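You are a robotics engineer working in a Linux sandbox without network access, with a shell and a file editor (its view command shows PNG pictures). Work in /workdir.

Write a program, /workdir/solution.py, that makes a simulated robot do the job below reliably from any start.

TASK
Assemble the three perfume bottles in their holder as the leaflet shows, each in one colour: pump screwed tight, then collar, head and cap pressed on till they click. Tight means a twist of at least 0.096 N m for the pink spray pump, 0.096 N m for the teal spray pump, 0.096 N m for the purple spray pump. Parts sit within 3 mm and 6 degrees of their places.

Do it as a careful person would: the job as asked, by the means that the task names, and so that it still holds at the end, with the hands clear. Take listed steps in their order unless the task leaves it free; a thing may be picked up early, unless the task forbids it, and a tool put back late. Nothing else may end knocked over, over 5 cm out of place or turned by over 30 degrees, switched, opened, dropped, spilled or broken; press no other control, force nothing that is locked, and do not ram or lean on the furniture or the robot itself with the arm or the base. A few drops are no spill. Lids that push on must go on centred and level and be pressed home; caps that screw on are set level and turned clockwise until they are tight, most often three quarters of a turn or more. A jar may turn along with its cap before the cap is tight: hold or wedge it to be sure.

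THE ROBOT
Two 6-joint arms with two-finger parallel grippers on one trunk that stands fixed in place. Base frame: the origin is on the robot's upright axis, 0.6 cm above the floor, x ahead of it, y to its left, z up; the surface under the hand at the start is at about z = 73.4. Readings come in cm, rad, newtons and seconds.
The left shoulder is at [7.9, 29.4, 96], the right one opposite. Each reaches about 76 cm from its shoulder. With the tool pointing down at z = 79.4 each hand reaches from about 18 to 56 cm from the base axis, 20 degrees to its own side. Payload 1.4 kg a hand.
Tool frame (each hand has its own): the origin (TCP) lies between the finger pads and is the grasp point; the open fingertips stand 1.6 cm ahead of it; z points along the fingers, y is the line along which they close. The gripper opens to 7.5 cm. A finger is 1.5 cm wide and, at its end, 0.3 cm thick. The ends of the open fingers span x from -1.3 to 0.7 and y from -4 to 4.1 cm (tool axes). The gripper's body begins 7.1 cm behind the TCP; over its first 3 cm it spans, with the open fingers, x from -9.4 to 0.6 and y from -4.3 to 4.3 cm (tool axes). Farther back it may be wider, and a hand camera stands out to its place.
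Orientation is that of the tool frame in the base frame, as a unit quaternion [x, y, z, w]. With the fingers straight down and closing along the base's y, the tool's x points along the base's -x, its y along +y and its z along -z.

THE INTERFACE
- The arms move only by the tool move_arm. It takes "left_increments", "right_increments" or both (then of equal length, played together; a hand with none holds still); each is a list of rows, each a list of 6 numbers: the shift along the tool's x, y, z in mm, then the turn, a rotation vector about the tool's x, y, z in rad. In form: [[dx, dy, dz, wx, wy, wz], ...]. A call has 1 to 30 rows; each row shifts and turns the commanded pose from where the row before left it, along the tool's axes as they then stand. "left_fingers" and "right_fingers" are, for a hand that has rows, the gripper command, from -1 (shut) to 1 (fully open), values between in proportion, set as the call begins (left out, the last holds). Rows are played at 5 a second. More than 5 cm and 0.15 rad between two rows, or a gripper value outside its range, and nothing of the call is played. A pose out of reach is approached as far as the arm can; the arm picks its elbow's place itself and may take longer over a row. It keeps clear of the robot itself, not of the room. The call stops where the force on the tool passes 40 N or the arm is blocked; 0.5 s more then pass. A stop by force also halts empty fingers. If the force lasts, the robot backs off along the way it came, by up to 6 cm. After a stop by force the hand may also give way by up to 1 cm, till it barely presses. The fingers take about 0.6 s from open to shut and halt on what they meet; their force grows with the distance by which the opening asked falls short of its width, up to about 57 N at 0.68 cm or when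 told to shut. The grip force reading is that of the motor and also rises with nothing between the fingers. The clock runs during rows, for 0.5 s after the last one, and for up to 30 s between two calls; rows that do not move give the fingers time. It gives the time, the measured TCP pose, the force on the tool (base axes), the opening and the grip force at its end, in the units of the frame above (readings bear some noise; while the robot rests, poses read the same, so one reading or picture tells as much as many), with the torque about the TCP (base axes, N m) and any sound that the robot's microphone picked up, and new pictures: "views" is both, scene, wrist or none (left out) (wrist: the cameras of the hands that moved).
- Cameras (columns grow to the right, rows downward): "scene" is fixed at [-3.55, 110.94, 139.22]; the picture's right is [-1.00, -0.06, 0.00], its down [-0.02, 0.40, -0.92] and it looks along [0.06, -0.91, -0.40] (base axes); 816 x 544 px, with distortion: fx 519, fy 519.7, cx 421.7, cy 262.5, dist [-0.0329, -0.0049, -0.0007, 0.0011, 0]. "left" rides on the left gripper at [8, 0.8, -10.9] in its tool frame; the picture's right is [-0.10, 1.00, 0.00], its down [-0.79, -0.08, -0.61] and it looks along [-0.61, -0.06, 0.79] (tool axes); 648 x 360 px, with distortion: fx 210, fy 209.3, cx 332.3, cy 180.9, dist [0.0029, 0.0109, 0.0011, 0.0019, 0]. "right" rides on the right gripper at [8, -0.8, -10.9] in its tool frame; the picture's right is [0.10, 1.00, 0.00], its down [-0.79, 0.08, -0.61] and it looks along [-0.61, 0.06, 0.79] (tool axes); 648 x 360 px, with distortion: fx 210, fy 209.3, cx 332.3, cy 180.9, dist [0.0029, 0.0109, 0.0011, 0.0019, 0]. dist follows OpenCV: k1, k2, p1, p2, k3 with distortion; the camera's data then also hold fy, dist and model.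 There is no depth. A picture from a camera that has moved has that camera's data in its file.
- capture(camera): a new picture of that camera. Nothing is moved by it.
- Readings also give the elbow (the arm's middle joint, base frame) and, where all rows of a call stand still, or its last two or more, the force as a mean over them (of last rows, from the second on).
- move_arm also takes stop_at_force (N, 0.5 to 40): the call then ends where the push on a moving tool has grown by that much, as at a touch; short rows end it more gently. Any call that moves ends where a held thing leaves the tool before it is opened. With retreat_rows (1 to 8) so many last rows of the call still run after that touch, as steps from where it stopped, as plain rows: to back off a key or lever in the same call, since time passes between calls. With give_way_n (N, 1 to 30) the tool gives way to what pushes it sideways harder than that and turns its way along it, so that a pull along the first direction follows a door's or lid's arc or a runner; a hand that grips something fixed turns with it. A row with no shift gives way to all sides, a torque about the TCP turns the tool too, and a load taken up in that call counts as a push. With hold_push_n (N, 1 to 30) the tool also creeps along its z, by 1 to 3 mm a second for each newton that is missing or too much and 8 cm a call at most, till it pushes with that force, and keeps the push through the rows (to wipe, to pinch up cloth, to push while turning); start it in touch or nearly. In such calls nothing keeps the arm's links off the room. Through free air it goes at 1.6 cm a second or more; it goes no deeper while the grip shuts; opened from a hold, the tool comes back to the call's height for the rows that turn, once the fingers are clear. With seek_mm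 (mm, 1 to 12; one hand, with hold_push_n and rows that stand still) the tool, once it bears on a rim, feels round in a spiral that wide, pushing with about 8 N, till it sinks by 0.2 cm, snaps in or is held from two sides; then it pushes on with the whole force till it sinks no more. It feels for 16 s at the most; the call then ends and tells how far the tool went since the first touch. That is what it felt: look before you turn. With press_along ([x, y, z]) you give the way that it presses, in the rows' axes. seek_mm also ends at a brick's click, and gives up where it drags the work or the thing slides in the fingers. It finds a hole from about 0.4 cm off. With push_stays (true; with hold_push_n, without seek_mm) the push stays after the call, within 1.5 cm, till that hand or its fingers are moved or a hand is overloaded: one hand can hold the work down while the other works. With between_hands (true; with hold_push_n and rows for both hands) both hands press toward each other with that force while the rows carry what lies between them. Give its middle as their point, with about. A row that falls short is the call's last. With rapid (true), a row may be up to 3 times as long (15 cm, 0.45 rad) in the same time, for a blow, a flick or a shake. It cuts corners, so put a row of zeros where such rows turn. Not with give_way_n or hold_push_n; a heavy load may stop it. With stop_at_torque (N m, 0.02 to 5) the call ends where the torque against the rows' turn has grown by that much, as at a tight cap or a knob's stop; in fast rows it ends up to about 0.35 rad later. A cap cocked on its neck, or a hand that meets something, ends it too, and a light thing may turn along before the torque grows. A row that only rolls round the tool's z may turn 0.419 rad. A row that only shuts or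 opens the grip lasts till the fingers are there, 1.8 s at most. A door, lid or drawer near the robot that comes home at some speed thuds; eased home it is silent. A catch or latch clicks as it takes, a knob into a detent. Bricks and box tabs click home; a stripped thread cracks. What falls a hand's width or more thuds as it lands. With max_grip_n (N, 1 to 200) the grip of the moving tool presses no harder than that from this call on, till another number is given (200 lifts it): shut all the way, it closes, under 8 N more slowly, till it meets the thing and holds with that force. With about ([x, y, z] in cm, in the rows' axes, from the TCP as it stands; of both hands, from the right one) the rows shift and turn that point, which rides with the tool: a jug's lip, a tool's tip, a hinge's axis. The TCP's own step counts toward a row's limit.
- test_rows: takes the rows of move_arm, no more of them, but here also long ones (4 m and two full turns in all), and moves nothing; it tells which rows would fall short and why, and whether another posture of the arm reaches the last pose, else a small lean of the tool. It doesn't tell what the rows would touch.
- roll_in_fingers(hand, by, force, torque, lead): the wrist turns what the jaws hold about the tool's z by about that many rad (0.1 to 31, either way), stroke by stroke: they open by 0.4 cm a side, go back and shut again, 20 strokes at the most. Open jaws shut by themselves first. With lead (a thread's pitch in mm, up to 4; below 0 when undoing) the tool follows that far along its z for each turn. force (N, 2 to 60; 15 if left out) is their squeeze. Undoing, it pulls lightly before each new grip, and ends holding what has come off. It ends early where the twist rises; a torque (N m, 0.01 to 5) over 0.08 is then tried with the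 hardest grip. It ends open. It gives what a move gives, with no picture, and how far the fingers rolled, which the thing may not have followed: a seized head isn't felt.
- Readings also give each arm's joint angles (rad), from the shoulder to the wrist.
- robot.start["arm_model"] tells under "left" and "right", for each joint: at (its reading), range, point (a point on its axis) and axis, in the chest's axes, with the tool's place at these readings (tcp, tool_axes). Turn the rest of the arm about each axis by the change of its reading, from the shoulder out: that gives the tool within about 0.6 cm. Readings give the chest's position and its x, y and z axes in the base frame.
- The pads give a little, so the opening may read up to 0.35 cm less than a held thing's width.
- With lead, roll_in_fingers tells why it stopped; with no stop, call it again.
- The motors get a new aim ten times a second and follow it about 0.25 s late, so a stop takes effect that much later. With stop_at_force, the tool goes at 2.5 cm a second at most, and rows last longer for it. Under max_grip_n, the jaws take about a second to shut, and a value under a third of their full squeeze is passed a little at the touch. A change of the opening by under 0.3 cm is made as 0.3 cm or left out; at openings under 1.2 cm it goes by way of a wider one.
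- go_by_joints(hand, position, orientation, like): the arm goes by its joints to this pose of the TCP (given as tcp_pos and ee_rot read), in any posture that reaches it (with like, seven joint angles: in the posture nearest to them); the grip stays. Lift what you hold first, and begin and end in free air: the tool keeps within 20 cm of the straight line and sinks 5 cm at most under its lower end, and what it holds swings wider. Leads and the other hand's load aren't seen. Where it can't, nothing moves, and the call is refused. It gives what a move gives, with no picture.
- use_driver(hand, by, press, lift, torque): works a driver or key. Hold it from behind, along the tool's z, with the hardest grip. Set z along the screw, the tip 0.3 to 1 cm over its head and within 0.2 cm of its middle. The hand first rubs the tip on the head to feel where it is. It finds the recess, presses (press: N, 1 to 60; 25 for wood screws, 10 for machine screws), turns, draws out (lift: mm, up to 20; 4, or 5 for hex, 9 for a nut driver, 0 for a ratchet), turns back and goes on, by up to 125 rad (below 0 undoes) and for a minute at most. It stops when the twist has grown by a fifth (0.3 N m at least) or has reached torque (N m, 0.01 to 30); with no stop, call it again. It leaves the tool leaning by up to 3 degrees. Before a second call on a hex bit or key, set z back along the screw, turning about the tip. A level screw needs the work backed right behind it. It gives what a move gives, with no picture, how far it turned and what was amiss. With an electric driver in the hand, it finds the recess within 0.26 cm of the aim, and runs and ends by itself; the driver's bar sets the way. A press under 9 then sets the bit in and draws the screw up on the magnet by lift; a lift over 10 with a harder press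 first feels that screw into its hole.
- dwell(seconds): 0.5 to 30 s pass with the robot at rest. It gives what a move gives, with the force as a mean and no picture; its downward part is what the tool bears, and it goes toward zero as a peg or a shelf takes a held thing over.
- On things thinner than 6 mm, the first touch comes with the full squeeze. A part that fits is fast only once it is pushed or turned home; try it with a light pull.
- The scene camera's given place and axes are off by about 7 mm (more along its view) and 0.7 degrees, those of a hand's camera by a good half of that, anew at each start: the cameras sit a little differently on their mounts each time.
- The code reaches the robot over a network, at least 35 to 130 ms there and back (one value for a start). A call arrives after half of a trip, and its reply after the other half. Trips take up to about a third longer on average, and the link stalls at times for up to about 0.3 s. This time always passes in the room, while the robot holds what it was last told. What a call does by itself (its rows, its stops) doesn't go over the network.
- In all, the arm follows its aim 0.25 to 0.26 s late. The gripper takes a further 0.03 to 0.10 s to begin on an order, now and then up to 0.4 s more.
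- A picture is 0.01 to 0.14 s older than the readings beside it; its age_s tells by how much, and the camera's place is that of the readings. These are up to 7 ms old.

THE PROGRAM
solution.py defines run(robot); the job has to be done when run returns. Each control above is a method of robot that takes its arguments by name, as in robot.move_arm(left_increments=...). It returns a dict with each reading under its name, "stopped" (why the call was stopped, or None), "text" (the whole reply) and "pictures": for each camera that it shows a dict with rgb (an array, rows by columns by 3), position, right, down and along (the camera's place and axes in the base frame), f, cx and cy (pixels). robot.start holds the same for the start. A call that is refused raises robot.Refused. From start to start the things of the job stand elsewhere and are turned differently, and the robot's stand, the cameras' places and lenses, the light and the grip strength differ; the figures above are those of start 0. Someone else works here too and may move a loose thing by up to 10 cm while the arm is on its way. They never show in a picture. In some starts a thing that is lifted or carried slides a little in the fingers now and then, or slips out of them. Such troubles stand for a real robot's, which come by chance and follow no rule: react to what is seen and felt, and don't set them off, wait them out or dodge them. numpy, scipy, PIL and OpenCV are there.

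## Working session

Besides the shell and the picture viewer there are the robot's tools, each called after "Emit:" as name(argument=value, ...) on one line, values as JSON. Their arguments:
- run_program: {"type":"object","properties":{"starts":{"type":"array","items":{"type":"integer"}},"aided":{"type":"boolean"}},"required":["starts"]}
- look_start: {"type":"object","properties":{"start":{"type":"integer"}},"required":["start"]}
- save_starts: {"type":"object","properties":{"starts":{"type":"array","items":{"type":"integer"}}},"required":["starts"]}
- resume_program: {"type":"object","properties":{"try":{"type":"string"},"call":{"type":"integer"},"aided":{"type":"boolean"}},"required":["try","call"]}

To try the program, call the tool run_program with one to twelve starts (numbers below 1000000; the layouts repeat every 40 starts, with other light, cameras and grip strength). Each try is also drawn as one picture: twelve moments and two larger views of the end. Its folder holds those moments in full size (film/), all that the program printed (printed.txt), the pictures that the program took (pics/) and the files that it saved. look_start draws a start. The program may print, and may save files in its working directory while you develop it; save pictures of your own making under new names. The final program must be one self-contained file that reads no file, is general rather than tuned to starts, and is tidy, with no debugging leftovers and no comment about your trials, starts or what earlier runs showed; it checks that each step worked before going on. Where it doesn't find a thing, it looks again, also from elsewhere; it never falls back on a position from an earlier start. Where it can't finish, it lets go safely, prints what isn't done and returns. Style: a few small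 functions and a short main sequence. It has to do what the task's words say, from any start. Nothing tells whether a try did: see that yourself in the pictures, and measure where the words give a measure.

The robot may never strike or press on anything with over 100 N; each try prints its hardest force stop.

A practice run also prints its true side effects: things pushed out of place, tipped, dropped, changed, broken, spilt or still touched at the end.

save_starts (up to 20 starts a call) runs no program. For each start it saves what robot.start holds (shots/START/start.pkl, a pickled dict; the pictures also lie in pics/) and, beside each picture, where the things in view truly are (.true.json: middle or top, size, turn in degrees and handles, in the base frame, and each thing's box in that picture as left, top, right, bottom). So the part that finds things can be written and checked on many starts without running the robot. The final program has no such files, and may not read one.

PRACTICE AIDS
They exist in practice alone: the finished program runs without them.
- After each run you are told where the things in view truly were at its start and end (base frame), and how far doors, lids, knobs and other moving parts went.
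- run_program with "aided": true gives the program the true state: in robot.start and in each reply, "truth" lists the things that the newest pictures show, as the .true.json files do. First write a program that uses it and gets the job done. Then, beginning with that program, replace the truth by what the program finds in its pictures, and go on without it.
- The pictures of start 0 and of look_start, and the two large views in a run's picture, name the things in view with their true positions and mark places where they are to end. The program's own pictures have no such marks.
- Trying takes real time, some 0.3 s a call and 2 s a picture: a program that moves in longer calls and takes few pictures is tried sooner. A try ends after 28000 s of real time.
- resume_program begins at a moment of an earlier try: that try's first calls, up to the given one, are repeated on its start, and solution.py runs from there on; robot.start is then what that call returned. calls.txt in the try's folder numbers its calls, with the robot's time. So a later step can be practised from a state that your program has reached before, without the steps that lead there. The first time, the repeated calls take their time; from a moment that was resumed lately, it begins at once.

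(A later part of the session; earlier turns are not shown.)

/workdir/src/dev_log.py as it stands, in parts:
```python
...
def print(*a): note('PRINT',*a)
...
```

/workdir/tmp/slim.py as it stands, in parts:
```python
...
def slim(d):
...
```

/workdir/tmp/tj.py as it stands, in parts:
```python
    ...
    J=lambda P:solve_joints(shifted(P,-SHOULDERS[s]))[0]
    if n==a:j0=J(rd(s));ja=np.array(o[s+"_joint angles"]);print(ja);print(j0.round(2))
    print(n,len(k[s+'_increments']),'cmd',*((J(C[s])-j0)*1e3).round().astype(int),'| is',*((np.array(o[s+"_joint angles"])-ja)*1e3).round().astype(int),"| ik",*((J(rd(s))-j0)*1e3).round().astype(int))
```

```bash
cd /workdir && cat src/dev_log.py; ls runs | tail -30; cat tmp/sum.sh; cat tmp/show.py tmp/tr.py tmp/rp.py
```

```text
import pickle, time, traceback, functools, builtins
np.set_printoptions(precision=2,suppress=True,linewidth=170)
NAMES={'bottle':'perfume bottle','pump':'spray pump','collar':'bottle collar','head':'spray head','cap':'bottle cap'}
class Rec:
    def __init__(s,robot):
        s._r=robot;s.start=robot.start;s.Refused=robot.Refused;s.n=0;s.f=open('log.pkl','wb');pickle.dump(('start',{},robot.start),s.f);s.truth={t['name']:t for t in robot.start.get('truth',[])}
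    def __getattr__(s,name):
        if name.startswith('_'): raise AttributeError(name)
        def call(**k):
            o=getattr(s._r,name)(**k);s.n+=1;pickle.dump((name,k,o),s.f);s.f.flush()
            s.truth.update({t['name']:t for t in o.get('truth') or []})
            x={k:v for k,v in o.items() if not k.startswith(('left','right','chest','time','text','truth','pictures','head pan','stops so')) and v}
            if x or 'out of reach' in o['text']:note('  !',x,'reach' if 'out of reach' in o['text'] else '')
            return o
        return call
NOTES=None
def note(*a):
    global NOTES
    NOTES=NOTES or open('notes.txt','w')
    builtins.print(f'[{REC.n}]',*a,file=NOTES,flush=True)
def print(*a): note('PRINT',*a)
OVER=None
_look=Arm.look
def _dev_look(self):
    global OVER
    r=_look(self);OVER=OVER or open('over.pkl','wb')
    p=self.picture;O=self.world.outlines(p);D=[]
    for o in O:
        if len(o.points):
            D.append((o.pixels.astype(np.float16),o.in_sight(o.points,O)))
            if o.thing.kind=='pump':
                q=p.project(apply(o.view,np.outer(np.arange(-4.27,2.5,.42),Z)));D.append((q,np.zeros(len(q),bool)))
    pickle.dump((REC.n,D),OVER);OVER.flush()
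    low={str(k):(round(float(v),2),k.misses) for k,v in r.items() if (v<.45 and k.arm) or (k.misses>2 and k.kind in KINDS)}
    if low:note('  low',low)
    return r
Arm.look=_dev_look
def tru(t):
    x=REC.truth.get(t.colour+' '+NAMES[t.kind]);b=REC.truth.get(t.colour+' perfume bottle')
    if not x or not b:return ''
    if x is b: return f"T {x['centre']} tilt {x['tilt']}"
    return f"T {np.array(x['centre'][:2])-b['centre'][:2]} top {x['foot_top_z'][1]-b['foot_top_z'][0]:.1f} yaw {x['yaw']} tilt {x['tilt']} btilt {b['tilt']}"
def save(w):
    def th(t):return {k:v for k,v in vars(t).items() if k not in('arm','prisms','rods')}|dict(arm=t.arm and t.arm.side,prisms=[vars(p) for p in t.prisms],rods=[vars(p) for p in t.rods])
    d=dict(cov=w.covariance,slots={(k.side if isinstance(k,Arm) else k):v for k,v in w.slots.items()},
      arms=[{k:(v if k not in('world','posture','robot','picture') else None) for k,v in vars(a).items()}|{'pj':a.posture.joints,'pl':a.posture.lash} for a in w.arms],
      things=[th(t) for t in w.things.values()],lost=[th(t) for t in w.lost.values()])
    pickle.dump((REC.n,d),SAVES);SAVES.flush()
def hook(name,before=None,after=None):
    f=globals()[name]
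    def g(*a,**k):
        if before:before(*a,**k)
        r=f(*a,**k)
        if after:after(r,*a,**k)
        return r
    globals()[name]=g
def lean(h):return round(float(np.degrees(np.arctan2(-h[2,0],-h[2,2]))))
hook('advance',lambda w,t:(save(w),note('ADVANCE',t,t.middle,f'up {t.frame[2,2]:.2f} cpu {time.process_time():.0f}')))
hook('search',lambda w,c,k:(save(w),note('SEARCH',c,k)))
hook('find_part',None,lambda r,w,p,t:(r[0]<.5 or REC.n>60) and note('  found',t,round(r[0],2),r[1].middle,round(r[1].frame[2,2],1)))
hook('plan_move',None,lambda r,w,t,aside=False:note('  plan',t,*((round(r[0].score,1),r[0].arm.side,'seat' if r[1] else r[0].target[:3,3],'lean',lean(t.frame@r[0].grip),'rel',lean(r[0].grip),'w',width(t,r[0].grip)) if r[0] else ['NONE'])))
hook('pick',None,lambda r,w,a,t,g:note('  picked',a.opening,a.squeeze,gap(inv(g),t.place)))
hook('lower',None,lambda r,a,g,rim,d:note('  lower',*(gap(g,a.hand)[:3]*10).round(1),tru(a.held)))
hook('sticks',None,lambda r,w,a:note('  sticks',r,tru(a.held)))
hook('press',None,lambda r,a,f:note('  press',r,f,a.opening,tru(a.held)))
hook('plan_strokes',None,lambda r,w,p:note('  strokes',r[0].side,len(r[1]),lean(r[1][0])))
hook('stroke',None,lambda r,a,p,path:(r or p.turned>21) and note('  stroke',r,round(p.turned,1),local(a.world.things[p.colour,'bottle'].frame,p.frame[:3,3]),tru(p)))
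_run=run
def run(robot):
    global REC,SAVES
    REC=Rec(robot);SAVES=open('saves.pkl','wb')
    try:_run(REC)
    except Exception:note(traceback.format_exc())
    note('END',f'cpu {time.process_time():.0f}')
020_start11
020_start2
020_start3
020_start4
020_start5
020_start6
020_start7
020_start8
020_start9
021_start2
022_start2
023_start12
023_start13
023_start14
023_start15
023_start16
023_start17
023_start18
023_start19
024_start16
025_start20
025_start21
025_start22
025_start23
025_start24
025_start25
025_start26
025_start27
025_start28
025_start30
#!/bin/bash
for d in /workdir/runs/$1; do echo "== $(basename $d)"; grep -E "PRINT|SEARCH|Error|NONE|END|stopped|reach$|press False" $d/notes.txt | sed 's/PRINT Trying again, since//; s/T \[.*//' | cut -c1-130 | head -${2:-12}; done
import sys;sys.path[:0]=['/workdir/tmp']
from lg import *;from mont import *;import os
run=glob.glob('/workdir/runs/'+sys.argv[1]+'*')[0] if not os.path.isdir('/workdir/runs/'+sys.argv[1]) else '/workdir/runs/'+sys.argv[1]
mode=sys.argv[2];want=[int(x) for x in sys.argv[3:]]
O={}
try:
    f=open(run+'/over.pkl','rb')
    while 1:n,D=pickle.load(f);O[n]=D
except Exception:pass
f=open(run+'/log.pkl','rb');n=-1;ims=[]
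while want:
    try:name,k,o=pickle.load(f);n+=1
    except Exception:break
    if n>=want[0] and o.get('pictures'):
        want.pop(0);p=list(o['pictures'].values())[-1]
        sc={'f':1,'z':3,'n':3,'m':2}[mode];im=cv2.resize(p['rgb'][...,::-1],None,fx=sc,fy=sc,interpolation=cv2.INTER_CUBIC)
        for P,V in O.get(n,[]) if mode!='n' else []:
            for q,v in zip(P,V):
                if abs(q).max()<2000: cv2.circle(im,tuple(np.round(((q+.5)*sc-.5)).astype(int).tolist()),1 if sc>1 else 0,(0,255,0) if v else (0,0,255),-1)
        if mode in'zn':im=im[80*3:260*3,225*3:441*3].copy()
        if mode=='m':im=im[30*2:280*2,170*2:494*2].copy()
        cv2.putText(im,str(n),(5,20),0,.7,(0,255,255),2);ims.append(im)
mont(ims,min(3,len(ims)),'/workdir/tmp/a.png',.8 if mode!='f' else 1)
import sys,pickle,numpy as np
sys.path[:0]=['/workdir'];from solution import *
NAMES={'bottle':'perfume bottle','pump':'spray pump','collar':'bottle collar','head':'spray head','cap':'bottle cap'}
run,c,kind,a,b=sys.argv[1:6];a,b=int(a),int(b)
f=open(f'/workdir/runs/{run}/log.pkl','rb');n=-1;T={};p0=None;C={}
while n<b:
    name,k,o=pickle.load(f);n+=1;T.update({t['name']:t for t in o.get('truth') or []})
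    rd=lambda s:pose(o[s+'_tcp_pos'],Rotation.from_quat(o[s+'_ee_rot']).as_matrix())
    if n==0:C={s:rd(s) for s in('left','right')};continue
    s='left' if 'left_increments' in k else 'right'
    for r in k.get(s+'_increments',[]):C[s]=C[s]@nudge(pose(),np.array(r)/[10,10,10,1,1,1])
    if o['stopped']:C[s]=rd(s)
    if n<a:continue
    p=rd(s)[:3,3];p0=p if p0 is None else p0
    x,bo=T[c+' '+NAMES[kind]],T[c+' perfume bottle']
    f3=lambda v:' '.join(f'{10*u:.1f}' for u in v)
    print(n,'P' if o['pictures'] else '','read',f3(p-p0),'| lag',*np.round((C[s][:3,3]-p)*10).astype(int),'| T',*np.round((np.array(x['centre'])-bo['centre'])*10).astype(int),'t',x['tilt'],bo['tilt'],'| F',*np.round(o[s+'_ft_force']).astype(int),o.get('heard') or '')
import sys;sys.path[:0]=['/workdir','/workdir/tmp']
from lg import *;from mont import *;from solution import *
import types,time
np.set_printoptions(precision=2,suppress=True,linewidth=170)
NAMES={'bottle':'perfume bottle','pump':'spray pump','collar':'bottle collar','head':'spray head','cap':'bottle cap'}
def replay(run,upto=10**9):
    L=load(run)[:upto];w=World(types.SimpleNamespace(start=L[0][2]));T={};P=[]
    for n,k,o in L:
        T.update({t['name']:t for t in o.get('truth') or []})
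        if n=='start' or 'left_tcp_pos' not in o: continue
        for a in w.arms:
            if a.side+'_increments' in k:
                a.read(o)
                if a.side in o['pictures']: P.append(Picture(o['pictures'][a.side],a))
    for a in w.arms: a.calibrate_mount([p for p in P if p.arm is a][:10])
    w.pictures=P
    return w,P,T
def draw(w,p,sc=2):
    im=cv2.resize(p.rgb[...,::-1],None,fx=sc,fy=sc,interpolation=cv2.INTER_CUBIC);O=w.outlines(p)
    for o in O:
        if not len(o.points):continue
        v=o.in_sight(o.points,O)
        for q,k in zip(o.pixels,v):
            if abs(q).max()<2000: cv2.circle(im,tuple(np.round(((q+.5)*sc-.5)).astype(int).tolist()),1 if sc>2 else 0,(0,255,0) if k else (0,0,255),-1)
    return im
def restore(run,call,pictures=False):
    import pickle
    run='/workdir/runs/'+run;f=open(run+'/saves.pkl','rb')
    while 1:
        n,d=pickle.load(f)
        if n>=call:break
    f=open(run+'/log.pkl','rb');w=World(types.SimpleNamespace(start=pickle.load(f)[2]))
    for i in range(45 if pictures else 0):
        _,k,o=pickle.load(f)
        for a in w.arms:
            if a.side+'_increments' in k:
                a.read(o)
                if a.side in o['pictures'] and len(w.overview)<20:w.overview.append(Picture(o['pictures'][a.side],a))
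    A={a.side:a for a in w.arms};w.covariance=d['cov'];w.slots={A.get(k,k):v for k,v in d['slots'].items()}
    for a,x in zip(w.arms,d['arms']):
        vars(a).update({k:v for k,v in x.items() if v is not None});a.posture=Posture(x['pj'],x['pl'])
    def th(x):
        t=Thing(x['kind'],x['colour']);vars(t).update(x);t.arm=A.get(x['arm'])
        for k in('prisms','rods'):
            setattr(t,k,[])
            for v in x[k]:p=Prism(0,1,1);vars(p).update(v);getattr(t,k).append(p)
        return (t.colour,t.kind),t
    w.things=dict(map(th,d['things']));w.lost=dict(map(th,d['lost']));w.call=n
    return w
```

```bash
cd /workdir && for s in 21 22; do echo == $s; d=$(ls -d runs/025_start$s*); ls $d; grep -n "" $d/notes.txt | sed -n 1,110p | cut -c1-190; done
```

```text
== 21
calls.txt
film
film.png
log.pkl
notes.txt
over.pkl
pics
printed.txt
saves.pkl
solution.py
1:[42] ADVANCE pink bottle [60.3  12.21  3.11] up 1.00 cpu 19
2:[42]   plan pink bottle 6.2 left seat lean 30 rel 30 w 3.36
3:[60]   picked 3.38 26.2 [-0.25 -0.01  0.03 -0.    0.   -0.  ]
4:[103]   lower -0.4 -0.8 0.6 T [47.9, 17.4, 76.8] tilt 0
5:[110] ADVANCE teal bottle [49.43 31.47  3.11] up 1.00 cpu 22
6:[110]   plan teal bottle 6.8 left seat lean 12 rel 12 w 4.16
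7:[124]   picked 4.18 26.1 [ 0.19  0.01  0.14 -0.   -0.01  0.  ]
8:[157]   lower -0.2 0.2 -0.6 T [49.0, 9.0, 76.8] tilt 1
9:[164] ADVANCE purple bottle [33.49 28.15  3.13] up 1.00 cpu 24
10:[164]   plan purple bottle 6.4 left seat lean 24 rel 24 w 3.36
11:[179]   picked 3.38 26.3 [-0.13  0.    0.12 -0.   -0.1   0.  ]
12:[210]   lower 0.5 -0.6 13.7 T [50.2, 0.4, 78.0] tilt 5
13:[247]   lower 0.0 -0.9 2.9 T [50.1, 0.2, 77.0] tilt 7
14:[254] ADVANCE pink pump [61.77 -2.86  1.02] up 0.01 cpu 27
15:[254]   plan pink pump 5.3 right [26.18 25.93  1.16] lean 42 rel -48 w 2.06
16:[276]   picked 2.02 25.0 [-0.05  0.02  0.3   0.01  0.08 -0.  ]
17:[299]   lower -0.7 1.2 -2.0 T [-21.2   6.3] top 1.9 yaw -71.0 tilt 80 btilt 0
18:[306] ADVANCE pink pump [26.41 25.13  1.04] up -0.00 cpu 33
19:[306]   plan pink pump 5.9 left seat lean -30 rel 60 w 2.06
20:[329]   picked 2.0 25.2 [-0.02 -0.01  0.    0.   -0.   -0.  ]
21:[356]   lower -1.3 0.1 39.9 T [-0.1 -0.1] top 15.4 yaw 147.0 tilt 179 btilt 0
22:[384]   lower 2.6 -0.8 5.3 T [ 0.3 -0.1] top 12.0 yaw 147.0 tilt 180 btilt 0
23:[391] ADVANCE pink pump [47.74 16.85  7.55] up 1.00 cpu 35
24:[391]   plan pink pump 6.9 left seat lean 12 rel 12 w 2.06
25:[406]   picked 2.02 21.0 [-0.16 -0.02 -0.05 -0.   -0.    0.  ]
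26:[430]   lower 1.1 0.0 39.3 T [-0.1  0. ] top 15.4 yaw 147.0 tilt 180 btilt 0
27:[433]   low {'pink pump': (0.24, 0)}
28:[451]   lower -0.2 -0.5 4.2 T [-0.2  0. ] top 12.0 yaw 147.0 tilt 180 btilt 0
29:[458] ADVANCE teal pump [32.49 19.8   1.07] up -0.01 cpu 41
30:[458]   plan teal pump 4.6 left seat lean -18 rel 72 w 2.06
31:[474]   picked 2.03 22.2 [-0.12 -0.    0.07 -0.01 -0.11 -0.  ]
32:[507]   lower 0.5 1.2 38.5 T [-0.1  0.1] top 15.4 yaw 150.0 tilt 179 btilt 0
33:[531]   lower 3.4 -2.0 4.6 T [ 0.1 -0.1] top 12.1 yaw 150.0 tilt 177 btilt 0
34:[538] ADVANCE teal pump [48.68  8.48  7.51] up 1.00 cpu 44
35:[538]   plan teal pump 6.9 left seat lean 12 rel 12 w 2.06
36:[552]   picked 1.98 25.2 [ 0.1  -0.02 -0.06 -0.    0.   -0.  ]
37:[587]   lower 0.8 -0.7 39.9 T [ 0.1 -0.1] top 15.5 yaw 150.0 tilt 179 btilt 0
38:[597]   low {'teal pump': (0.31, 0)}
39:[630]   lower -0.2 -0.2 3.9 T [0. 0.] top 12.0 yaw 150.0 tilt 179 btilt 0
40:[637] ADVANCE teal pump [48.72  8.47  7.38] up 1.00 cpu 49
41:[637]   strokes left 14 18
42:[656] PRINT Trying again, since the teal pump doesn't get tight.
43:[658] ADVANCE purple pump [32.2  -6.73  1.07] up 0.00 cpu 50
44:[658]   plan purple pump 5.2 right seat lean 36 rel -54 w 2.06
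45:[678]   picked 2.0 25.1 [ 0.04 -0.   -0.08 -0.   -0.    0.  ]
46:[705]   lower -0.4 -0.2 36.7 T [ 0.1 -0.3] top 15.2 yaw 160.0 tilt 180 btilt 6
47:[733]   lower 2.0 1.3 3.2 T [ 0.2 -0.2] top 12.0 yaw 160.0 tilt 179 btilt 0
48:[740] ADVANCE purple pump [49.9  -0.02  7.3 ] up 1.00 cpu 53
49:[740]   plan purple pump 6.7 left seat lean 24 rel 24 w 2.06
50:[762]   picked 2.0 21.3 [-0.17 -0.01 -0.09 -0.    0.   -0.  ]
51:[786]   lower -0.1 -0.0 39.2 T [-0.1 -0.3] top 15.7 yaw 160.0 tilt 180 btilt 0
52:[822]   lower 0.4 0.2 1.2 T [-0.1 -0.2] top 12.0 yaw 160.0 tilt 179 btilt 0
53:[829] ADVANCE purple pump [49.63 -0.2   7.49] up 1.00 cpu 56
54:[829]   strokes right 12 30
55:[856] PRINT Trying again, since the purple pump doesn't get tight.
56:[856] ADVANCE pink pump [47.73 16.87  7.2 ] up 1.00 cpu 58
57:[856]   strokes left 16 12
58:[882] PRINT Trying again, since the pink pump doesn't get tight.
59:[882] ADVANCE pink pump [47.5  16.98  7.55] up 1.00 cpu 59
60:[882]   plan pink pump 6.9 left seat lean 12 rel 12 w 2.06
61:[897]   picked 2.02 21.6 [-0.17 -0.02 -0.16 -0.   -0.    0.  ]
62:[921]   lower 0.8 -0.4 39.4 T [-0.2  0. ] top 15.5 yaw 1.0 tilt 173 btilt 0
63:[949]   lower 1.8 -0.6 5.0 T [-0.2  0. ] top 12.2 yaw 1.0 tilt 173 btilt 0
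64:[956] ADVANCE pink pump [47.98 16.82  7.29] up 1.00 cpu 65
65:[956]   plan pink pump 6.9 left seat lean 12 rel 12 w 2.06
66:[972]   picked 2.0 25.4 [-0.08 -0.02 -0.2  -0.   -0.   -0.  ]
67:[990]   lower -0.3 -0.1 39.5 T [-0.2  0. ] top 15.5 yaw 1.0 tilt 180 btilt 0
68:[992]   low {'pink pump': (0.39, 0)}
69:[1012]   lower 0.7 -0.2 3.4 T [-0.1  0. ] top 12.0 yaw 1.0 tilt 180 btilt 0
70:[1019] ADVANCE teal pump [48.39  8.5   7.59] up 1.00 cpu 70
71:[1019]   plan teal pump 6.9 left seat lean 12 rel 12 w 2.06
72:[1037]   picked 1.98 25.5 [-0.08 -0.01 -0.12  0.   -0.    0.  ]
73:[1066]   lower 0.5 -0.1 39.4 T [0.1 0. ] top 15.4 yaw 21.0 tilt 180 btilt 0
74:[1070]   low {'teal pump': (0.41, 0)}
75:[1106]   lower 1.2 -1.0 4.5 T [ 0.1 -0.1] top 12.0 yaw 21.0 tilt 180 btilt 0
76:[1113] ADVANCE teal pump [48.67  8.4   7.44] up 1.00 cpu 75
77:[1113]   plan teal pump 6.9 left seat lean 12 rel 12 w 2.06
78:[1127]   picked 2.0 21.7 [-0.1  -0.01 -0.06  0.   -0.    0.  ]
79:[1147]   lower 1.2 -0.8 38.9 T [ 0.  -0.1] top 15.4 yaw 21.0 tilt 180 btilt 0
80:[1150]   low {'teal pump': (0.44, 0)}
81:[1168]   lower 0.7 -0.2 3.5 T [0. 0.] top 12.0 yaw 21.0 tilt 180 btilt 0
82:[1175] ADVANCE teal pump [48.61  8.41  7.42] up 1.00 cpu 80
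83:[1175]   strokes left 14 18
84:[1195] PRINT Trying again, since the teal pump doesn't get tight.
85:[1197] ADVANCE purple pump [49.36 -0.26  7.63] up 1.00 cpu 82
86:[1197]   plan purple pump 6.7 left seat lean 21 rel 24 w 2.06
87:[1220]   picked 2.02 22.6 [-0.1  -0.01 -0.06 -0.    0.    0.  ]
88:[1255]   lower -0.5 0.5 38.2 T [-0.2  0.1] top 15.5 yaw 61.0 tilt 177 btilt 0
89:[1279]   lower 0.7 -0.7 2.5 T [0. 0.] top 12.1 yaw 61.0 tilt 176 btilt 0
90:[1286] ADVANCE purple pump [49.62 -0.14  7.51] up 1.00 cpu 85
91:[1286]   strokes right 12 30
92:[1397]   stroke False 21.1 [ 0.01 -0.    6.04] T [ 0.2 -0.2] top 12.0 yaw 38.0 tilt 180 btilt 0
93:[1407]   stroke False 23.0 [-0.12 -0.12  6.1 ] T [ 0.2 -0.2] top 12.0 yaw -72.0 tilt 180 btilt 0
94:[1422]   stroke False 25.0 [ 0.   -0.15  6.1 ] T [-0.1 -0.2] top 12.0 yaw 178.0 tilt 180 btilt 0
95:[1437]   stroke False 26.9 [ 0.01 -0.01  6.1 ] T [-0.1 -0.2] top 12.0 yaw 68.0 tilt 180 btilt 0
96:[1446]   stroke False 28.8 [0.02 0.03 6.11] T [ 0.  -0.2] top 12.0 yaw -42.0 tilt 180 btilt 0
97:[1447] PRINT Trying again, since the purple pump doesn't get tight.
98:[1449] ADVANCE purple pump [49.5  -0.28  7.52] up 1.00 cpu 90
99:[1449]   strokes right 12 30
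100:[1477]   stroke False 30.7 [ 0.03 -0.01  6.13] T [ 0.  -0.3] top 12.0 yaw -153.0 tilt 180 btilt 0
101:[1488]   stroke False 32.6 [0.02 0.02 6.12] T [ 0.1 -0.3] top 12.0 yaw 97.0 tilt 180 btilt 0
102:[1498]   stroke False 34.6 [ 0.01 -0.04  6.08] T [ 0.1 -0.3] top 12.0 yaw -13.0 tilt 180 btilt 0
103:[1507]   stroke False 36.5 [ 0.01 -0.01  6.05] T [ 0.1 -0.3] top 12.0 yaw -123.0 tilt 180 btilt 0
104:[1516]   stroke False 38.4 [ 0.01 -0.03  6.04] T [ 0.2 -0.2] top 12.0 yaw 128.0 tilt 180 btilt 0
105:[1523]   stroke False 40.3 [ 0.02 -0.15  6.07] T [ 0.  -0.3] top 12.0 yaw 17.0 tilt 180 btilt 0
106:[1536]   stroke False 42.2 [ 0.01 -0.03  6.04] T [-0.1 -0.2] top 12.0 yaw -93.0 tilt 180 btilt 0
107:[1551]   stroke False 44.2 [0.02 0.02 6.11] T [-0.2 -0.3] top 12.0 yaw 157.0 tilt 180 btilt 0
108:[1566]   stroke False 46.1 [0.02 0.04 6.09] T [ 0.1 -0.1] top 12.0 yaw 51.0 tilt 180 btilt 0
109:[1567] PRINT Trying again, since the purple pump doesn't get tight.
110:[1569] ADVANCE pink pump [47.5  16.86  7.6 ] up 1.00 cpu 94
== 22
calls.txt
film
film.png
log.pkl
notes.txt
over.pkl
pics
printed.txt
saves.pkl
solution.py
1:[42] ADVANCE pink bottle [27.21 33.91  3.1 ] up 1.00 cpu 18
2:[42]   plan pink bottle 6.8 left seat lean 6 rel 6 w 4.16
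3:[58]   picked 4.16 22.2 [-0.08 -0.   -0.01 -0.   -0.01 -0.  ]
4:[96]   lower 0.8 -1.4 -0.6 T [43.2, 9.8, 77.4] tilt 1
5:[103] ADVANCE teal bottle [35.86 -9.    3.13] up 1.00 cpu 20
6:[103]   plan teal bottle 6.7 left seat lean 12 rel 12 w 4.16
7:[123]   picked 4.18 21.6 [-0.28 -0.03  0.12 -0.   -0.06 -0.  ]
8:[157]   lower 0.6 -0.2 -0.4 T [42.7, 1.4, 77.5] tilt 3
9:[164] ADVANCE purple bottle [58.79 34.6   3.12] up 1.00 cpu 23
10:[164]   plan purple bottle 6.6 left seat lean 18 rel 18 w 4.16
11:[182]   picked 4.18 22.5 [ 0.18 -0.03  0.05 -0.   -0.01 -0.  ]
12:[223]   lower -0.1 -0.4 2.2 T [42.3, -7.1, 77.5] tilt 5
13:[230] ADVANCE pink pump [ 55.61 -14.12   1.05] up -0.02 cpu 25
14:[230]   plan pink pump 6.0 right [28.91  0.14  1.07] lean -18 rel -108 w 2.06
15:[247]   picked 2.03 21.3 [-0.19  0.01  0.02 -0.   -0.12  0.  ]
16:[275]   lower 0.4 0.1 -2.6 T [-14.  -10.2] top 1.8 yaw -43.0 tilt 83 btilt 0
17:[282] ADVANCE pink pump [28.41  1.    0.98] up -0.00 cpu 33
18:[282]   plan pink pump 5.7 right seat lean -24 rel 66 w 2.06
19:[290]   low {'pink collar': (0.0, np.int64(3))}
20:[294]   low {'pink collar': (0.0, np.int64(4))}
21:[296]   low {'pink collar': (0.0, np.int64(5))}
22:[298]   low {'pink collar': (0.0, np.int64(7))}
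23:[298]   picked 2.01 20.7 [-0.05  0.04 -0.01 -0.01 -0.11  0.02]
24:[331]   lower 1.7 0.4 39.4 T [0.2 0.1] top 12.1 yaw -116.0 tilt 3 btilt 0
25:[362]   lower 0.8 1.7 2.0 T [0.1 0. ] top 8.4 yaw -116.0 tilt 3 btilt 3
26:[369] ADVANCE pink pump [43.42  9.82  7.13] up 1.00 cpu 37
27:[369]   strokes left 16 6
28:[463]   stroke True 20.9 [-0.   0.   5.3] T [0. 0.] top 7.6 yaw -118.0 tilt 0 btilt 0
29:[470] SEARCH pink collar
30:[475]   found pink collar 0.72 [ 22.6  -12.46   0.82] 1.0
31:[475] ADVANCE teal pump [ 36.15 -22.42   1.03] up -0.01 cpu 42
32:[475]   plan teal pump 4.8 right seat lean -24 rel 66 w 2.06
33:[490]   picked 1.99 22.0 [-0.03  0.    0.02  0.   -0.01  0.  ]
34:[513]   lower 1.2 0.8 39.5 T [0.2 0.2] top 15.4 yaw -127.0 tilt 179 btilt 0
35:[535]   lower 3.5 1.5 5.6 T [0.3 0.2] top 12.1 yaw -127.0 tilt 179 btilt 2
36:[542] ADVANCE teal pump [42.98  1.57  7.54] up 1.00 cpu 44
37:[542]   plan teal pump 6.9 left seat lean 12 rel 12 w 2.06
38:[558]   picked 2.03 20.9 [-0.09 -0.01 -0.24 -0.   -0.   -0.  ]
39:[581]   lower 1.0 -0.8 39.1 T [ 0.  -0.1] top 15.5 yaw -125.0 tilt 179 btilt 0
40:[584]   low {'teal pump': (0.15, 0)}
41:[604]   lower -0.1 -0.0 3.8 T [-0.2  0. ] top 12.0 yaw -125.0 tilt 180 btilt 0
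42:[611] ADVANCE purple pump [34.73  7.5   1.14] up -0.25 cpu 49
43:[611]   plan purple pump 4.8 right seat lean 44 rel -60 w 2.06
44:[628]   picked 2.03 21.3 [ 0.03  0.01 -0.07 -0.    0.   -0.  ]
45:[630]   low {'purple pump': (0.32, 0)}
46:[651]   lower 0.1 -0.6 39.6 T [0. 0.] top 12.2 yaw 139.0 tilt 0 btilt 0
47:[676]   lower 0.7 0.8 -0.6 T [0.1 0.1] top 8.3 yaw 139.0 tilt 2 btilt 1
48:[683] ADVANCE purple pump [42.57 -7.22  7.11] up 1.00 cpu 53
49:[683]   strokes right 13 18
50:[785]   stroke True 19.9 [-0.    0.    5.22] T [0. 0.] top 7.6 yaw 123.0 tilt 0 btilt 0
51:[792] ADVANCE teal pump [42.8   1.45  7.55] up 1.00 cpu 56
52:[792]   plan teal pump 6.9 left seat lean 12 rel 12 w 2.06
53:[809]   picked 2.03 20.7 [ 0.03 -0.01 -0.11 -0.   -0.    0.  ]
54:[833]   lower 0.1 -0.1 38.4 T [-0.1  0. ] top 15.4 yaw -128.0 tilt 180 btilt 0
55:[837]   low {'teal pump': (0.0, 0)}
56:[859]   lower 0.8 -0.4 4.0 T [0. 0.] top 12.0 yaw -128.0 tilt 180 btilt 0
57:[866] ADVANCE teal pump [43.16  1.29  7.39] up 1.00 cpu 61
58:[866]   strokes left 15 18
59:[888] PRINT Trying again, since the teal pump doesn't get tight.
60:[890] ADVANCE teal pump [43.02  1.34  7.5 ] up 1.00 cpu 63
61:[890]   plan teal pump 6.9 left seat lean 12 rel 12 w 2.06
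62:[907]   picked 1.99 21.2 [-0.07 -0.02 -0.19  0.   -0.    0.01]
63:[928]   lower -0.4 0.4 39.0 T [-0.1  0.2] top 15.5 yaw 92.0 tilt 180 btilt 0
64:[932]   low {'teal pump': (0.18, 0)}
65:[955]   lower -0.3 -0.5 3.2 T [-0.1  0.1] top 12.0 yaw 93.0 tilt 179 btilt 0
66:[962] ADVANCE teal pump [43.08  1.27  7.35] up 1.00 cpu 68
67:[962]   strokes left 15 18
68:[985] PRINT Trying again, since the teal pump doesn't get tight.
69:[985] ADVANCE teal pump [42.92  1.56  7.66] up 1.00 cpu 69
70:[985]   plan teal pump 6.9 left seat lean 12 rel 12 w 2.06
71:[987] PRINT Trying again, since the teal pump isn't where it was.
72:[987] SEARCH teal pump
73:[992]   found teal pump 0.14 [50.75 -2.25  2.4 ] -0.5
74:[997]   found teal pump 0.53 [49.07  5.22  1.05] 0.0
75:[997] ADVANCE teal pump [49.03  4.92  0.98] up 0.07 cpu 73
76:[997]   plan teal pump 6.3 left [31.88 18.01  1.04] lean 6 rel 96 w 2.06
77:[1015]   picked 1.99 20.6 [-0.07 -0.03 -0.03  0.   -0.    0.  ]
78:[1034]   lower -0.1 -0.2 0.7 T [-9.2 18.3] top 1.8 yaw -46.0 tilt 87 btilt 0
79:[1041] ADVANCE teal pump [32.57 18.61  0.98] up -0.00 cpu 77
80:[1041]   plan teal pump 5.8 left seat lean -30 rel 60 w 2.06
81:[1056]   picked 1.99 21.2 [ 0.01 -0.01  0.08 -0.   -0.   -0.  ]
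82:[1082]   lower 0.1 -0.2 39.5 T [ 0.1 -0.2] top 15.5 yaw -126.0 tilt 179 btilt 0
83:[1103]   lower 1.4 -2.3 4.3 T [ 0.1 -0.3] top 12.0 yaw -126.0 tilt 179 btilt 1
84:[1110] ADVANCE teal pump [43.23  1.02  7.52] up 1.00 cpu 80
85:[1110]   plan teal pump 6.9 left seat lean 12 rel 12 w 2.06
86:[1125]   picked 2.01 21.8 [ 0.11 -0.03  0.   -0.   -0.   -0.01]
87:[1153]   lower 1.7 -1.3 39.7 T [0.1 0.1] top 15.6 yaw -127.0 tilt 178 btilt 0
88:[1157]   low {'teal pump': (0.0, 0)}
89:[1178]   lower 0.8 -1.3 3.1 T [0.  0.1] top 12.0 yaw -126.0 tilt 179 btilt 0
90:[1190] PRINT Not done: teal pump, pink collar, teal collar, purple collar, pink head, teal head, purple head, pink cap, teal cap, purple cap
91:[1190] END cpu 85
```

```bash
cd /workdir && for s in 24 25; do echo == $s; d=$(ls -d runs/025_start$s*); cat $d/notes.txt | grep -v "low {" | awk '!(/reach$/ && prev ~ /reach$/) {print} {prev=$0}' | sed -n 1,75p | cut -c1-150; done
```

```text
== 24
[42] ADVANCE pink bottle [42.19 17.96  3.12] up 1.00 cpu 20
[42]   plan pink bottle 6.6 left seat lean 12 rel 12 w 3.36
[58]   picked 3.39 23.5 [-0.2  -0.03 -0.04  0.   -0.   -0.  ]
[86]   lower 0.5 -0.3 0.3 T [47.1, 11.0, 77.3] tilt 1
[93] ADVANCE teal bottle [48.7  37.91  3.1 ] up 1.00 cpu 22
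[93]   plan teal bottle 6.6 left seat lean 12 rel 12 w 4.16
[108]   picked 4.17 23.6 [ 0.   -0.03 -0.11 -0.   -0.01 -0.  ]
[152]   lower 0.0 -0.5 -0.1 T [46.4, 2.6, 77.3] tilt 1
[159] ADVANCE purple bottle [44.42 25.36  3.14] up 1.00 cpu 25
[159]   plan purple bottle 6.4 left seat lean 24 rel 24 w 4.16
[174]   picked 4.17 23.3 [-0.22 -0.01 -0.06 -0.   -0.11 -0.  ]
[174] PRINT Trying again, since the purple bottle can't be set down as it is held.
[196]   lower 0.1 -0.1 1.1 T [30.1, 0.0, 76.9] tilt 6
[203] ADVANCE purple bottle [29.69  0.33  3.02] up 1.00 cpu 27
[203]   plan purple bottle 6.8 right seat lean 6 rel 6 w 4.16
[220]   picked 4.17 23.9 [-0.09  0.01 -0.17  0.   -0.02 -0.  ]
[258]   lower 0.6 0.3 -0.6 T [45.6, -5.9, 77.4] tilt 2
[265] ADVANCE pink pump [56.72 15.53  1.03] up 0.02 cpu 30
[265]   plan pink pump 4.7 left [29.45  0.2   1.14] lean 17 rel -72 w 0.3
[286]   picked 0.19 27.1 [-0.28 -0.05 -0.08 -0.   -0.   -0.  ]
[310]   lower -0.7 0.5 -3.8 T [-16.6 -11.5] top 1.7 yaw -153.0 tilt 88 btilt 0
[317] ADVANCE pink pump [28.84  1.    0.91] up 0.00 cpu 35
[317]   plan pink pump 5.7 right seat lean -24 rel 66 w 2.06
[321]   ! {} reach
[342] PRINT Trying again, since the right jaws shut to 0.0 cm on something 2.1 cm wide.
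[344] ADVANCE pink pump [28.78  1.07  1.01] up 0.00 cpu 37
[344]   plan pink pump 5.7 right seat lean -24 rel 66 w 2.06
[347]   ! {} reach
[368] PRINT Trying again, since the right jaws shut to 0.0 cm on something 2.1 cm wide.
[370] ADVANCE teal pump [58.   10.49  1.05] up -0.01 cpu 38
[370]   plan teal pump 5.1 left [36.    5.59  1.09] lean 6 rel -84 w 2.06
[386]   picked 2.0 21.8 [-0.16 -0.01 -0.1  -0.    0.    0.  ]
[415]   lower -0.3 0.5 -1.1 T [-9.2  2.3] top 1.7 yaw 43.0 tilt 89 btilt 0
[422] ADVANCE teal pump [35.35  6.12  0.99] up 0.00 cpu 46
[422]   plan teal pump 5.7 left seat lean 42 rel -48 w 2.06
[439]   picked 1.99 22.8 [-0.07 -0.01 -0.01 -0.   -0.    0.  ]
[459]   lower 0.2 -0.3 38.8 T [0.1 0. ] top 12.0 yaw -126.0 tilt 1 btilt 0
[485]   lower 0.9 -0.3 0.6 T [0. 0.] top 8.2 yaw -126.0 tilt 0 btilt 0
[492] ADVANCE teal pump [45.82  2.61  7.11] up 1.00 cpu 50
[492]   strokes right 13 24
[589]   stroke True 20.1 [-0.01  0.02  5.15] T [0. 0.] top 7.6 yaw -127.0 tilt 0 btilt 0
[596] ADVANCE purple pump [37.55 -2.25  1.1 ] up 0.01 cpu 53
[596]   plan purple pump 5.6 left seat lean -30 rel 60 w 2.06
[613]   picked 2.02 22.6 [ 0.08 -0.    0.02 -0.    0.   -0.  ]
[632]   lower -0.5 0.1 39.0 T [ 0.  -0.1] top 15.4 yaw 140.0 tilt 180 btilt 0
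[654]   lower 2.1 -3.2 4.2 T [ 0.2 -0.3] top 12.0 yaw 140.0 tilt 179 btilt 1
[661] ADVANCE purple pump [45.12 -6.13  7.54] up 1.00 cpu 56
[661]   plan purple pump 6.9 right seat lean 12 rel 12 w 2.06
[677]   picked 2.01 21.4 [-0.09  0.02 -0.04  0.    0.    0.  ]
[715]   lower -1.6 0.6 38.5 T [-0.2  0. ] top 15.5 yaw 141.0 tilt 179 btilt 0
[752]   lower 1.4 2.0 2.1 T [0.  0.1] top 12.0 yaw 141.0 tilt 179 btilt 0
[759] ADVANCE purple pump [44.94 -5.78  7.4 ] up 1.00 cpu 60
[759]   strokes right 16 12
[783] PRINT Trying again, since the purple pump doesn't get tight.
[783] ADVANCE pink pump [28.79  1.06  1.03] up 0.00 cpu 62
[783]   plan pink pump 5.7 right seat lean -24 rel 66 w 2.06
[786]   ! {} reach
[807] PRINT Trying again, since the right jaws shut to 0.0 cm on something 2.1 cm wide.
[809] ADVANCE pink pump [28.78  1.08  1.02] up 0.00 cpu 63
[809]   plan pink pump 5.7 right seat lean -24 rel 66 w 2.06
[812]   ! {} reach
[833] PRINT Trying again, since the right jaws shut to 0.0 cm on something 2.1 cm wide.
[835] ADVANCE pink pump [28.76  1.1   1.02] up 0.00 cpu 65
[835]   plan pink pump 5.7 right seat lean -24 rel 66 w 2.06
[838]   ! {} reach
[859] PRINT Trying again, since the right jaws shut to 0.0 cm on something 2.1 cm wide.
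[861] ADVANCE purple pump [45.16 -6.3   7.85] up 1.00 cpu 67
[861]   plan purple pump 6.9 right seat lean 12 rel 12 w 2.06
[876]   picked 2.02 22.0 [-0.11  0.01 -0.15  0.    0.01  0.01]
[903]   lower -0.4 -0.4 39.7 T [-0.2 -0.1] top 15.6 yaw -5.0 tilt 178 btilt 0
[936]   lower 0.9 1.0 2.7 T [-0.1  0. ] top 12.1 yaw -5.0 tilt 177 btilt 0
[943] ADVANCE purple pump [45.07 -5.73  7.43] up 1.00 cpu 71
[943]   strokes right 16 12
[968] PRINT Trying again, since the purple pump doesn't get tight.
[968] ADVANCE purple pump [44.86 -5.85  7.79] up 1.00 cpu 73
== 25
[42]   found pink pump 0 [0.   0.   0.75] 1.0
[42] SEARCH pink pump
[46]   found pink pump 0.43 [38.56 16.5   2.4 ] 0.0
[46] ADVANCE pink bottle [18.02 26.32  3.11] up 1.00 cpu 20
[46]   plan pink bottle 4.8 left seat lean -24 rel -24 w 4.16
[63]   picked 4.16 24.7 [ 0.15 -0.01  0.07 -0.    0.   -0.  ]
[89]   lower 0.3 -0.3 12.8 T [35.5, 21.5, 78.7] tilt 4
[125]   lower 1.4 -0.0 -0.9 T [35.7, 21.5, 77.3] tilt 4
[132] ADVANCE teal bottle [24.55  8.06  3.11] up 1.00 cpu 23
[132]   plan pink pump 4.3 left [29.11  1.19  1.  ] lean 9 rel -84 w 0.3
[134] PRINT Trying again, since the pink pump isn't where it was.
[134] ADVANCE teal bottle [24.55  8.06  3.11] up 1.00 cpu 27
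[134]   plan teal bottle 6.8 left seat lean 0 rel 0 w 4.16
[149]   picked 4.16 25.1 [-0.1  -0.01 -0.02 -0.   -0.02  0.  ]
[185]   lower 0.7 -0.1 -0.7 T [37.6, 13.3, 77.2] tilt 1
[192] SEARCH pink pump
[196]   found pink pump 0.35 [42.44 16.84  2.4 ] -0.5
[200]   found pink pump 0 [38.46 15.82  2.49] -0.0
[205]   found pink pump 0 [38.46 15.82  2.49] -0.0
[210]   found pink pump 0 [38.46 15.82  2.49] -0.0
[215]   found pink pump 0.42 [42.82 17.14  1.7 ] 0.1
[220]   found pink pump 0.34 [42.96 16.87  1.7 ] 0.1
[224]   found pink pump 0.34 [42.79 16.38  1.7 ] -0.1
[229]   found pink pump 0.33 [41.59 17.54  2.4 ] -0.2
[234]   found pink pump 0.3 [42.31 17.72  2.4 ] 0.5
[234]   found pink pump 0.22 [32.37 28.45  1.7 ] 0.8
[239]   found pink pump 0.31 [43.12 16.43  1.7 ] 0.2
[243]   found pink pump 0.35 [43.19 16.1   1.7 ] 0.2
[247]   found pink pump 0.35 [42.94 14.68  2.4 ] 0.3
[252]   found pink pump 0.33 [ 32.47 -13.61   3.1 ] 0.2
[256]   found pink pump 0.3 [ 32.46 -13.74   3.1 ] -0.2
[260]   found pink pump 0.31 [43.25 16.32  1.05] 0.0
[260] PRINT Trying again, since the pink pump is nowhere to be seen.
[260] ADVANCE purple bottle [19.67 -0.24  3.09] up 1.00 cpu 41
[260]   plan purple bottle 4.4 right seat lean -18 rel -18 w 3.36
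[262]   ! {} reach
[285] PRINT Trying again, since the right jaws shut to 0.0 cm on something 3.4 cm wide.
[287] ADVANCE purple bottle [19.65 -0.19  3.09] up 1.00 cpu 42
[287]   plan purple bottle 4.4 right seat lean -18 rel -18 w 3.36
[292]   ! {} reach
[311] PRINT Trying again, since the right jaws shut to 0.0 cm on something 3.4 cm wide.
[313] ADVANCE purple bottle [19.64 -0.18  3.1 ] up 1.00 cpu 43
[313]   plan purple bottle 4.4 right seat lean -18 rel -18 w 3.36
[316]   ! {'stopped': "stopped in row 3 (right hand): the arm was blocked (arm near the robot's body); the commanded pose is now the measured one", 's
[316] PRINT Trying again, since the right arm was stopped: stopped in row 3 (right hand): the arm was blocked (arm near the robot's body); the command
[316] ADVANCE purple bottle [19.65 -0.17  3.1 ] up 1.00 cpu 44
[316]   plan purple bottle 4.4 right seat lean -18 rel -18 w 3.36
[321]   ! {} reach
[340] PRINT Trying again, since the right jaws shut to 0.0 cm on something 3.4 cm wide.
[342] ADVANCE purple bottle [19.65 -0.19  3.1 ] up 1.00 cpu 45
[342]   plan purple bottle 4.4 right seat lean -18 rel -18 w 3.36
[347]   ! {} reach
[366] PRINT Trying again, since the right jaws shut to 0.0 cm on something 3.4 cm wide.
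[368] ADVANCE purple bottle [19.63 -0.18  3.1 ] up 1.00 cpu 46
[368]   plan purple bottle 4.4 right seat lean -18 rel -18 w 3.36
[371]   ! {'stopped': "stopped in row 3 (right hand): the arm was blocked (arm near the robot's body); the commanded pose is now the measured one", 's
[371] PRINT Trying again, since the right arm was stopped: stopped in row 3 (right hand): the arm was blocked (arm near the robot's body); the command
[371] ADVANCE purple bottle [19.63 -0.16  3.1 ] up 1.00 cpu 46
[371]   plan purple bottle 4.4 right seat lean -18 rel -18 w 3.36
[376]   ! {} reach
[395] PRINT Trying again, since the right jaws shut to 0.0 cm on something 3.4 cm wide.
[397] ADVANCE purple bottle [19.62 -0.18  3.1 ] up 1.00 cpu 47
[397]   plan purple bottle 4.4 right seat lean -18 rel -18 w 3.36
[400]   ! {'stopped': "stopped in row 3 (right hand): the arm was blocked (arm near the robot's body); the commanded pose is now the measured one", 's
[400] PRINT Trying again, since the right arm was stopped: stopped in row 3 (right hand): the arm was blocked (arm near the robot's body); the command
[400] ADVANCE purple bottle [19.63 -0.19  3.1 ] up 1.00 cpu 47
[400]   plan purple bottle 4.4 right seat lean -18 rel -18 w 3.36
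[405]   ! {} reach
[424] PRINT Trying again, since the right jaws shut to 0.0 cm on something 3.4 cm wide.
[426] ADVANCE purple bottle [19.61 -0.15  3.1 ] up 1.00 cpu 48
[426]   plan purple bottle 4.4 right seat lean -18 rel -18 w 3.36
[431]   ! {} reach
[450] PRINT Trying again, since the right jaws shut to 0.0 cm on something 3.4 cm wide.
[452] ADVANCE purple bottle [19.62 -0.18  3.1 ] up 1.00 cpu 49
[452]   plan purple bottle 4.4 right seat lean -18 rel -18 w 3.36
```

```bash
cd /workdir/tmp && cat slim.py; cat lg.py | head -30; cat > q1.py <<'E'
from slim import *
import sys
import numpy as np
for run,calls in (('025_start24',range(317,326)),('025_start25',list(range(261,266))+[314,315,316])):
    L=slim('/workdir/runs/'+run)
    for n in calls:
        name,k,o=L[n]
        s='left' if 'left_increments' in k else 'right'
        print(run,n,s,len(k[s+'_increments']),o[s+'_tcp_pos'],o[s+'_joint angles'],o[s+'_elbow'])
        if 'reach' in o['text'] or o['stopped']: print('   ',o['text'][:420].replace('\n',' | '))
E
python q1.py
```

```text
# strip pictures from logs for fast analysis
import pickle,glob,os,sys
def slim(d):
    if not os.path.exists(d+'/slim.pkl'):
        f=open(d+'/log.pkl','rb');L=[]
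        while 1:
            try:n,k,o=pickle.load(f)
            except Exception:break
            o['pictures']=list(o['pictures']);L.append((n,k,o))
        pickle.dump(L,open(d+'/slim.pkl','wb'))
    return pickle.load(open(d+'/slim.pkl','rb'))
import pickle,glob
def load(run):
    f=open(run+'/log.pkl','rb');L=[]
    while True:
        try:L.append(pickle.load(f))
        except Exception:return L
025_start24 317 left 1 [31.89, -1.11, 83.54] [0.869, 0.539, 0.0, 1.714, 0.623, 1.602, 0.187] [16.0, 18.12, 118.7]
025_start24 318 left 20 [27.69, 41.45, 96.51] [-0.482, 0.002, 0.0, 1.873, 1.197, 1.583, 0.026] [7.8, 30.9, 122.4]
025_start24 319 right 24 [27.35, 2.94, 84.84] [1.239, 0.691, 0.0, 1.534, 0.99, 1.934, -1.035] [12.1, -12.2, 116.3]
025_start24 320 right 1 [27.31, 2.95, 84.86] [1.239, 0.691, 0.0, 1.534, 0.991, 1.934, -1.035] [12.11, -12.2, 116.42]
025_start24 321 right 3 [27.41, 2.89, 84.63] [1.239, 0.698, 0.0, 1.534, 0.988, 1.939, -1.037] [12.2, -12.1, 116.2]
    time: 415.6 | left_tcp_pos: [27.69, 41.45, 96.51] | left_ee_rot: [-0.251, 0.967, 0.015, 0.033] | left_ft_force: [0.6, 0.1, -0.2] | left_moment: [0.06, -0.01, 0.02] | left_gripper_width: 1.29 | left_finger_force: 0.0 | left_joint angles: [-0.482, 0.002, 0.0, 1.873, 1.197, 1.585, 0.026] | left_elbow: [7.8, 30.9, 122.4] | right_tcp_pos: [27.41, 2.89, 84.63] | right_ee_rot: [0.895, -0.405, 0.186, 0.02] | right_ft_force: [-1.1, -2.1, -1.3] | rig
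025_start24 322 right 1 [27.4, 2.9, 84.63] [1.239, 0.698, 0.0, 1.534, 0.988, 1.939, -1.037] [12.2, -12.1, 116.2]
025_start24 323 right 1 [27.36, 3.15, 82.2] [1.243, 0.744, 0.0, 1.559, 0.913, 1.939, -1.035] [12.4, -11.19, 115.39]
    time: 417.4 | left_tcp_pos: [27.69, 41.45, 96.51] | left_ee_rot: [-0.251, 0.967, 0.015, 0.033] | left_ft_force: [0.5, 0.1, 0.0] | left_moment: [0.04, 0.01, 0.03] | left_gripper_width: 1.29 | left_finger_force: 0.1 | left_joint angles: [-0.482, 0.002, 0.0, 1.873, 1.197, 1.585, 0.026] | left_elbow: [7.8, 30.9, 122.4] | right_tcp_pos: [27.36, 3.15, 82.2] | right_ee_rot: [0.895, -0.405, 0.186, 0.018] | right_ft_force: [0.1, -2.0, 1.5] | right_m
025_start24 324 right 1 [27.34, 3.14, 82.22] [1.243, 0.742, 0.0, 1.559, 0.915, 1.939, -1.035] [12.4, -11.2, 115.49]
    time: 418.2 | left_tcp_pos: [27.69, 41.45, 96.51] | left_ee_rot: [-0.251, 0.967, 0.015, 0.033] | left_ft_force: [0.8, -0.5, -0.2] | left_moment: [0.05, 0.01, 0.04] | left_gripper_width: 1.29 | left_finger_force: 0.0 | left_joint angles: [-0.482, 0.002, 0.0, 1.873, 1.197, 1.585, 0.026] | left_elbow: [7.8, 30.9, 122.4] | right_tcp_pos: [27.34, 3.14, 82.22] | right_ee_rot: [0.895, -0.405, 0.186, 0.018] | right_ft_force: [-0.1, -0.9, 0.5] | rig
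025_start24 325 right 1 [27.34, 3.14, 82.22] [1.243, 0.742, 0.0, 1.559, 0.915, 1.939, -1.035] [12.4, -11.2, 115.49]
    time: 419.1 | left_tcp_pos: [27.69, 41.45, 96.51] | left_ee_rot: [-0.251, 0.967, 0.015, 0.033] | left_ft_force: [0.6, 0.1, 0.5] | left_moment: [0.06, -0.01, 0.05] | left_gripper_width: 1.29 | left_finger_force: 0.0 | left_joint angles: [-0.482, 0.002, 0.0, 1.873, 1.197, 1.585, 0.026] | left_elbow: [7.8, 30.9, 122.4] | right_tcp_pos: [27.34, 3.14, 82.22] | right_ee_rot: [0.895, -0.405, 0.186, 0.018] | right_ft_force: [-0.7, -0.4, 1.2] | righ
025_start25 261 left 8 [27.8, 42.52, 96.47] [-0.468, -0.042, 0.0, 1.913, 1.129, 1.641, -0.038] [6.81, 30.41, 122.38]
025_start25 262 right 20 [20.57, 1.19, 87.29] [1.171, 0.733, 0.0, 1.318, 1.323, 1.623, -0.094] [13.71, -11.92, 115.62]
    time: 432.5 | left_tcp_pos: [27.85, 42.51, 96.45] | left_ee_rot: [-0.215, 0.974, 0.05, 0.059] | left_ft_force: [-0.6, -0.5, -0.4] | left_moment: [0.01, -0.02, -0.01] | left_gripper_width: 5.28 | left_finger_force: 0.0 | left_joint angles: [-0.468, -0.038, 0.0, 1.911, 1.129, 1.639, -0.038] | left_elbow: [6.91, 30.39, 122.4] | right_tcp_pos: [20.57, 1.19, 87.29] | right_ee_rot: [-0.59, 0.799, -0.082, -0.086] | right_ft_force: [-2.2, -4.2, 0
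025_start25 263 right 1 [20.55, 1.2, 87.3] [1.171, 0.733, 0.0, 1.318, 1.323, 1.621, -0.094] [13.71, -11.92, 115.62]
025_start25 264 right 3 [20.57, 1.23, 87.28] [1.171, 0.733, 0.0, 1.318, 1.321, 1.621, -0.094] [13.71, -11.92, 115.62]
    time: 434.3 | left_tcp_pos: [27.85, 42.51, 96.45] | left_ee_rot: [-0.215, 0.974, 0.05, 0.059] | left_ft_force: [-2.0, 1.0, 0.0] | left_moment: [0.05, -0.04, -0.03] | left_gripper_width: 5.28 | left_finger_force: 0.1 | left_joint angles: [-0.468, -0.038, 0.0, 1.911, 1.129, 1.639, -0.038] | left_elbow: [6.91, 30.39, 122.4] | right_tcp_pos: [20.57, 1.23, 87.28] | right_ee_rot: [-0.589, 0.799, -0.08, -0.086] | right_ft_force: [0.6, 0.0, -0.2]
025_start25 265 right 1 [20.57, 1.23, 87.28] [1.171, 0.733, 0.0, 1.318, 1.321, 1.621, -0.094] [13.71, -11.92, 115.62]
025_start25 314 right 1 [19.89, 1.61, 87.16] [1.196, 0.747, 0.0, 1.302, 1.332, 1.625, -0.094] [13.29, -11.5, 115.38]
025_start25 315 right 1 [19.89, 1.61, 87.15] [1.196, 0.747, 0.0, 1.302, 1.332, 1.625, -0.094] [13.29, -11.5, 115.38]
025_start25 316 right 3 [19.89, 1.61, 84.27] [1.194, 0.791, 0.0, 1.347, 1.251, 1.623, -0.094] [13.58, -10.7, 114.59]
    time: 488.4 | left_tcp_pos: [27.84, 42.54, 96.46] | left_ee_rot: [-0.215, 0.974, 0.051, 0.059] | left_ft_force: [-0.5, 1.6, -0.4] | left_moment: [-0.02, -0.02, -0.01] | left_gripper_width: 5.28 | left_finger_force: 0.2 | left_joint angles: [-0.469, -0.038, 0.0, 1.911, 1.127, 1.641, -0.038] | left_elbow: [6.91, 30.39, 122.4] | right_tcp_pos: [19.89, 1.61, 84.27] | right_ee_rot: [-0.598, 0.791, -0.087, -0.092] | right_ft_force: [0.0, 0.8, 0
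```

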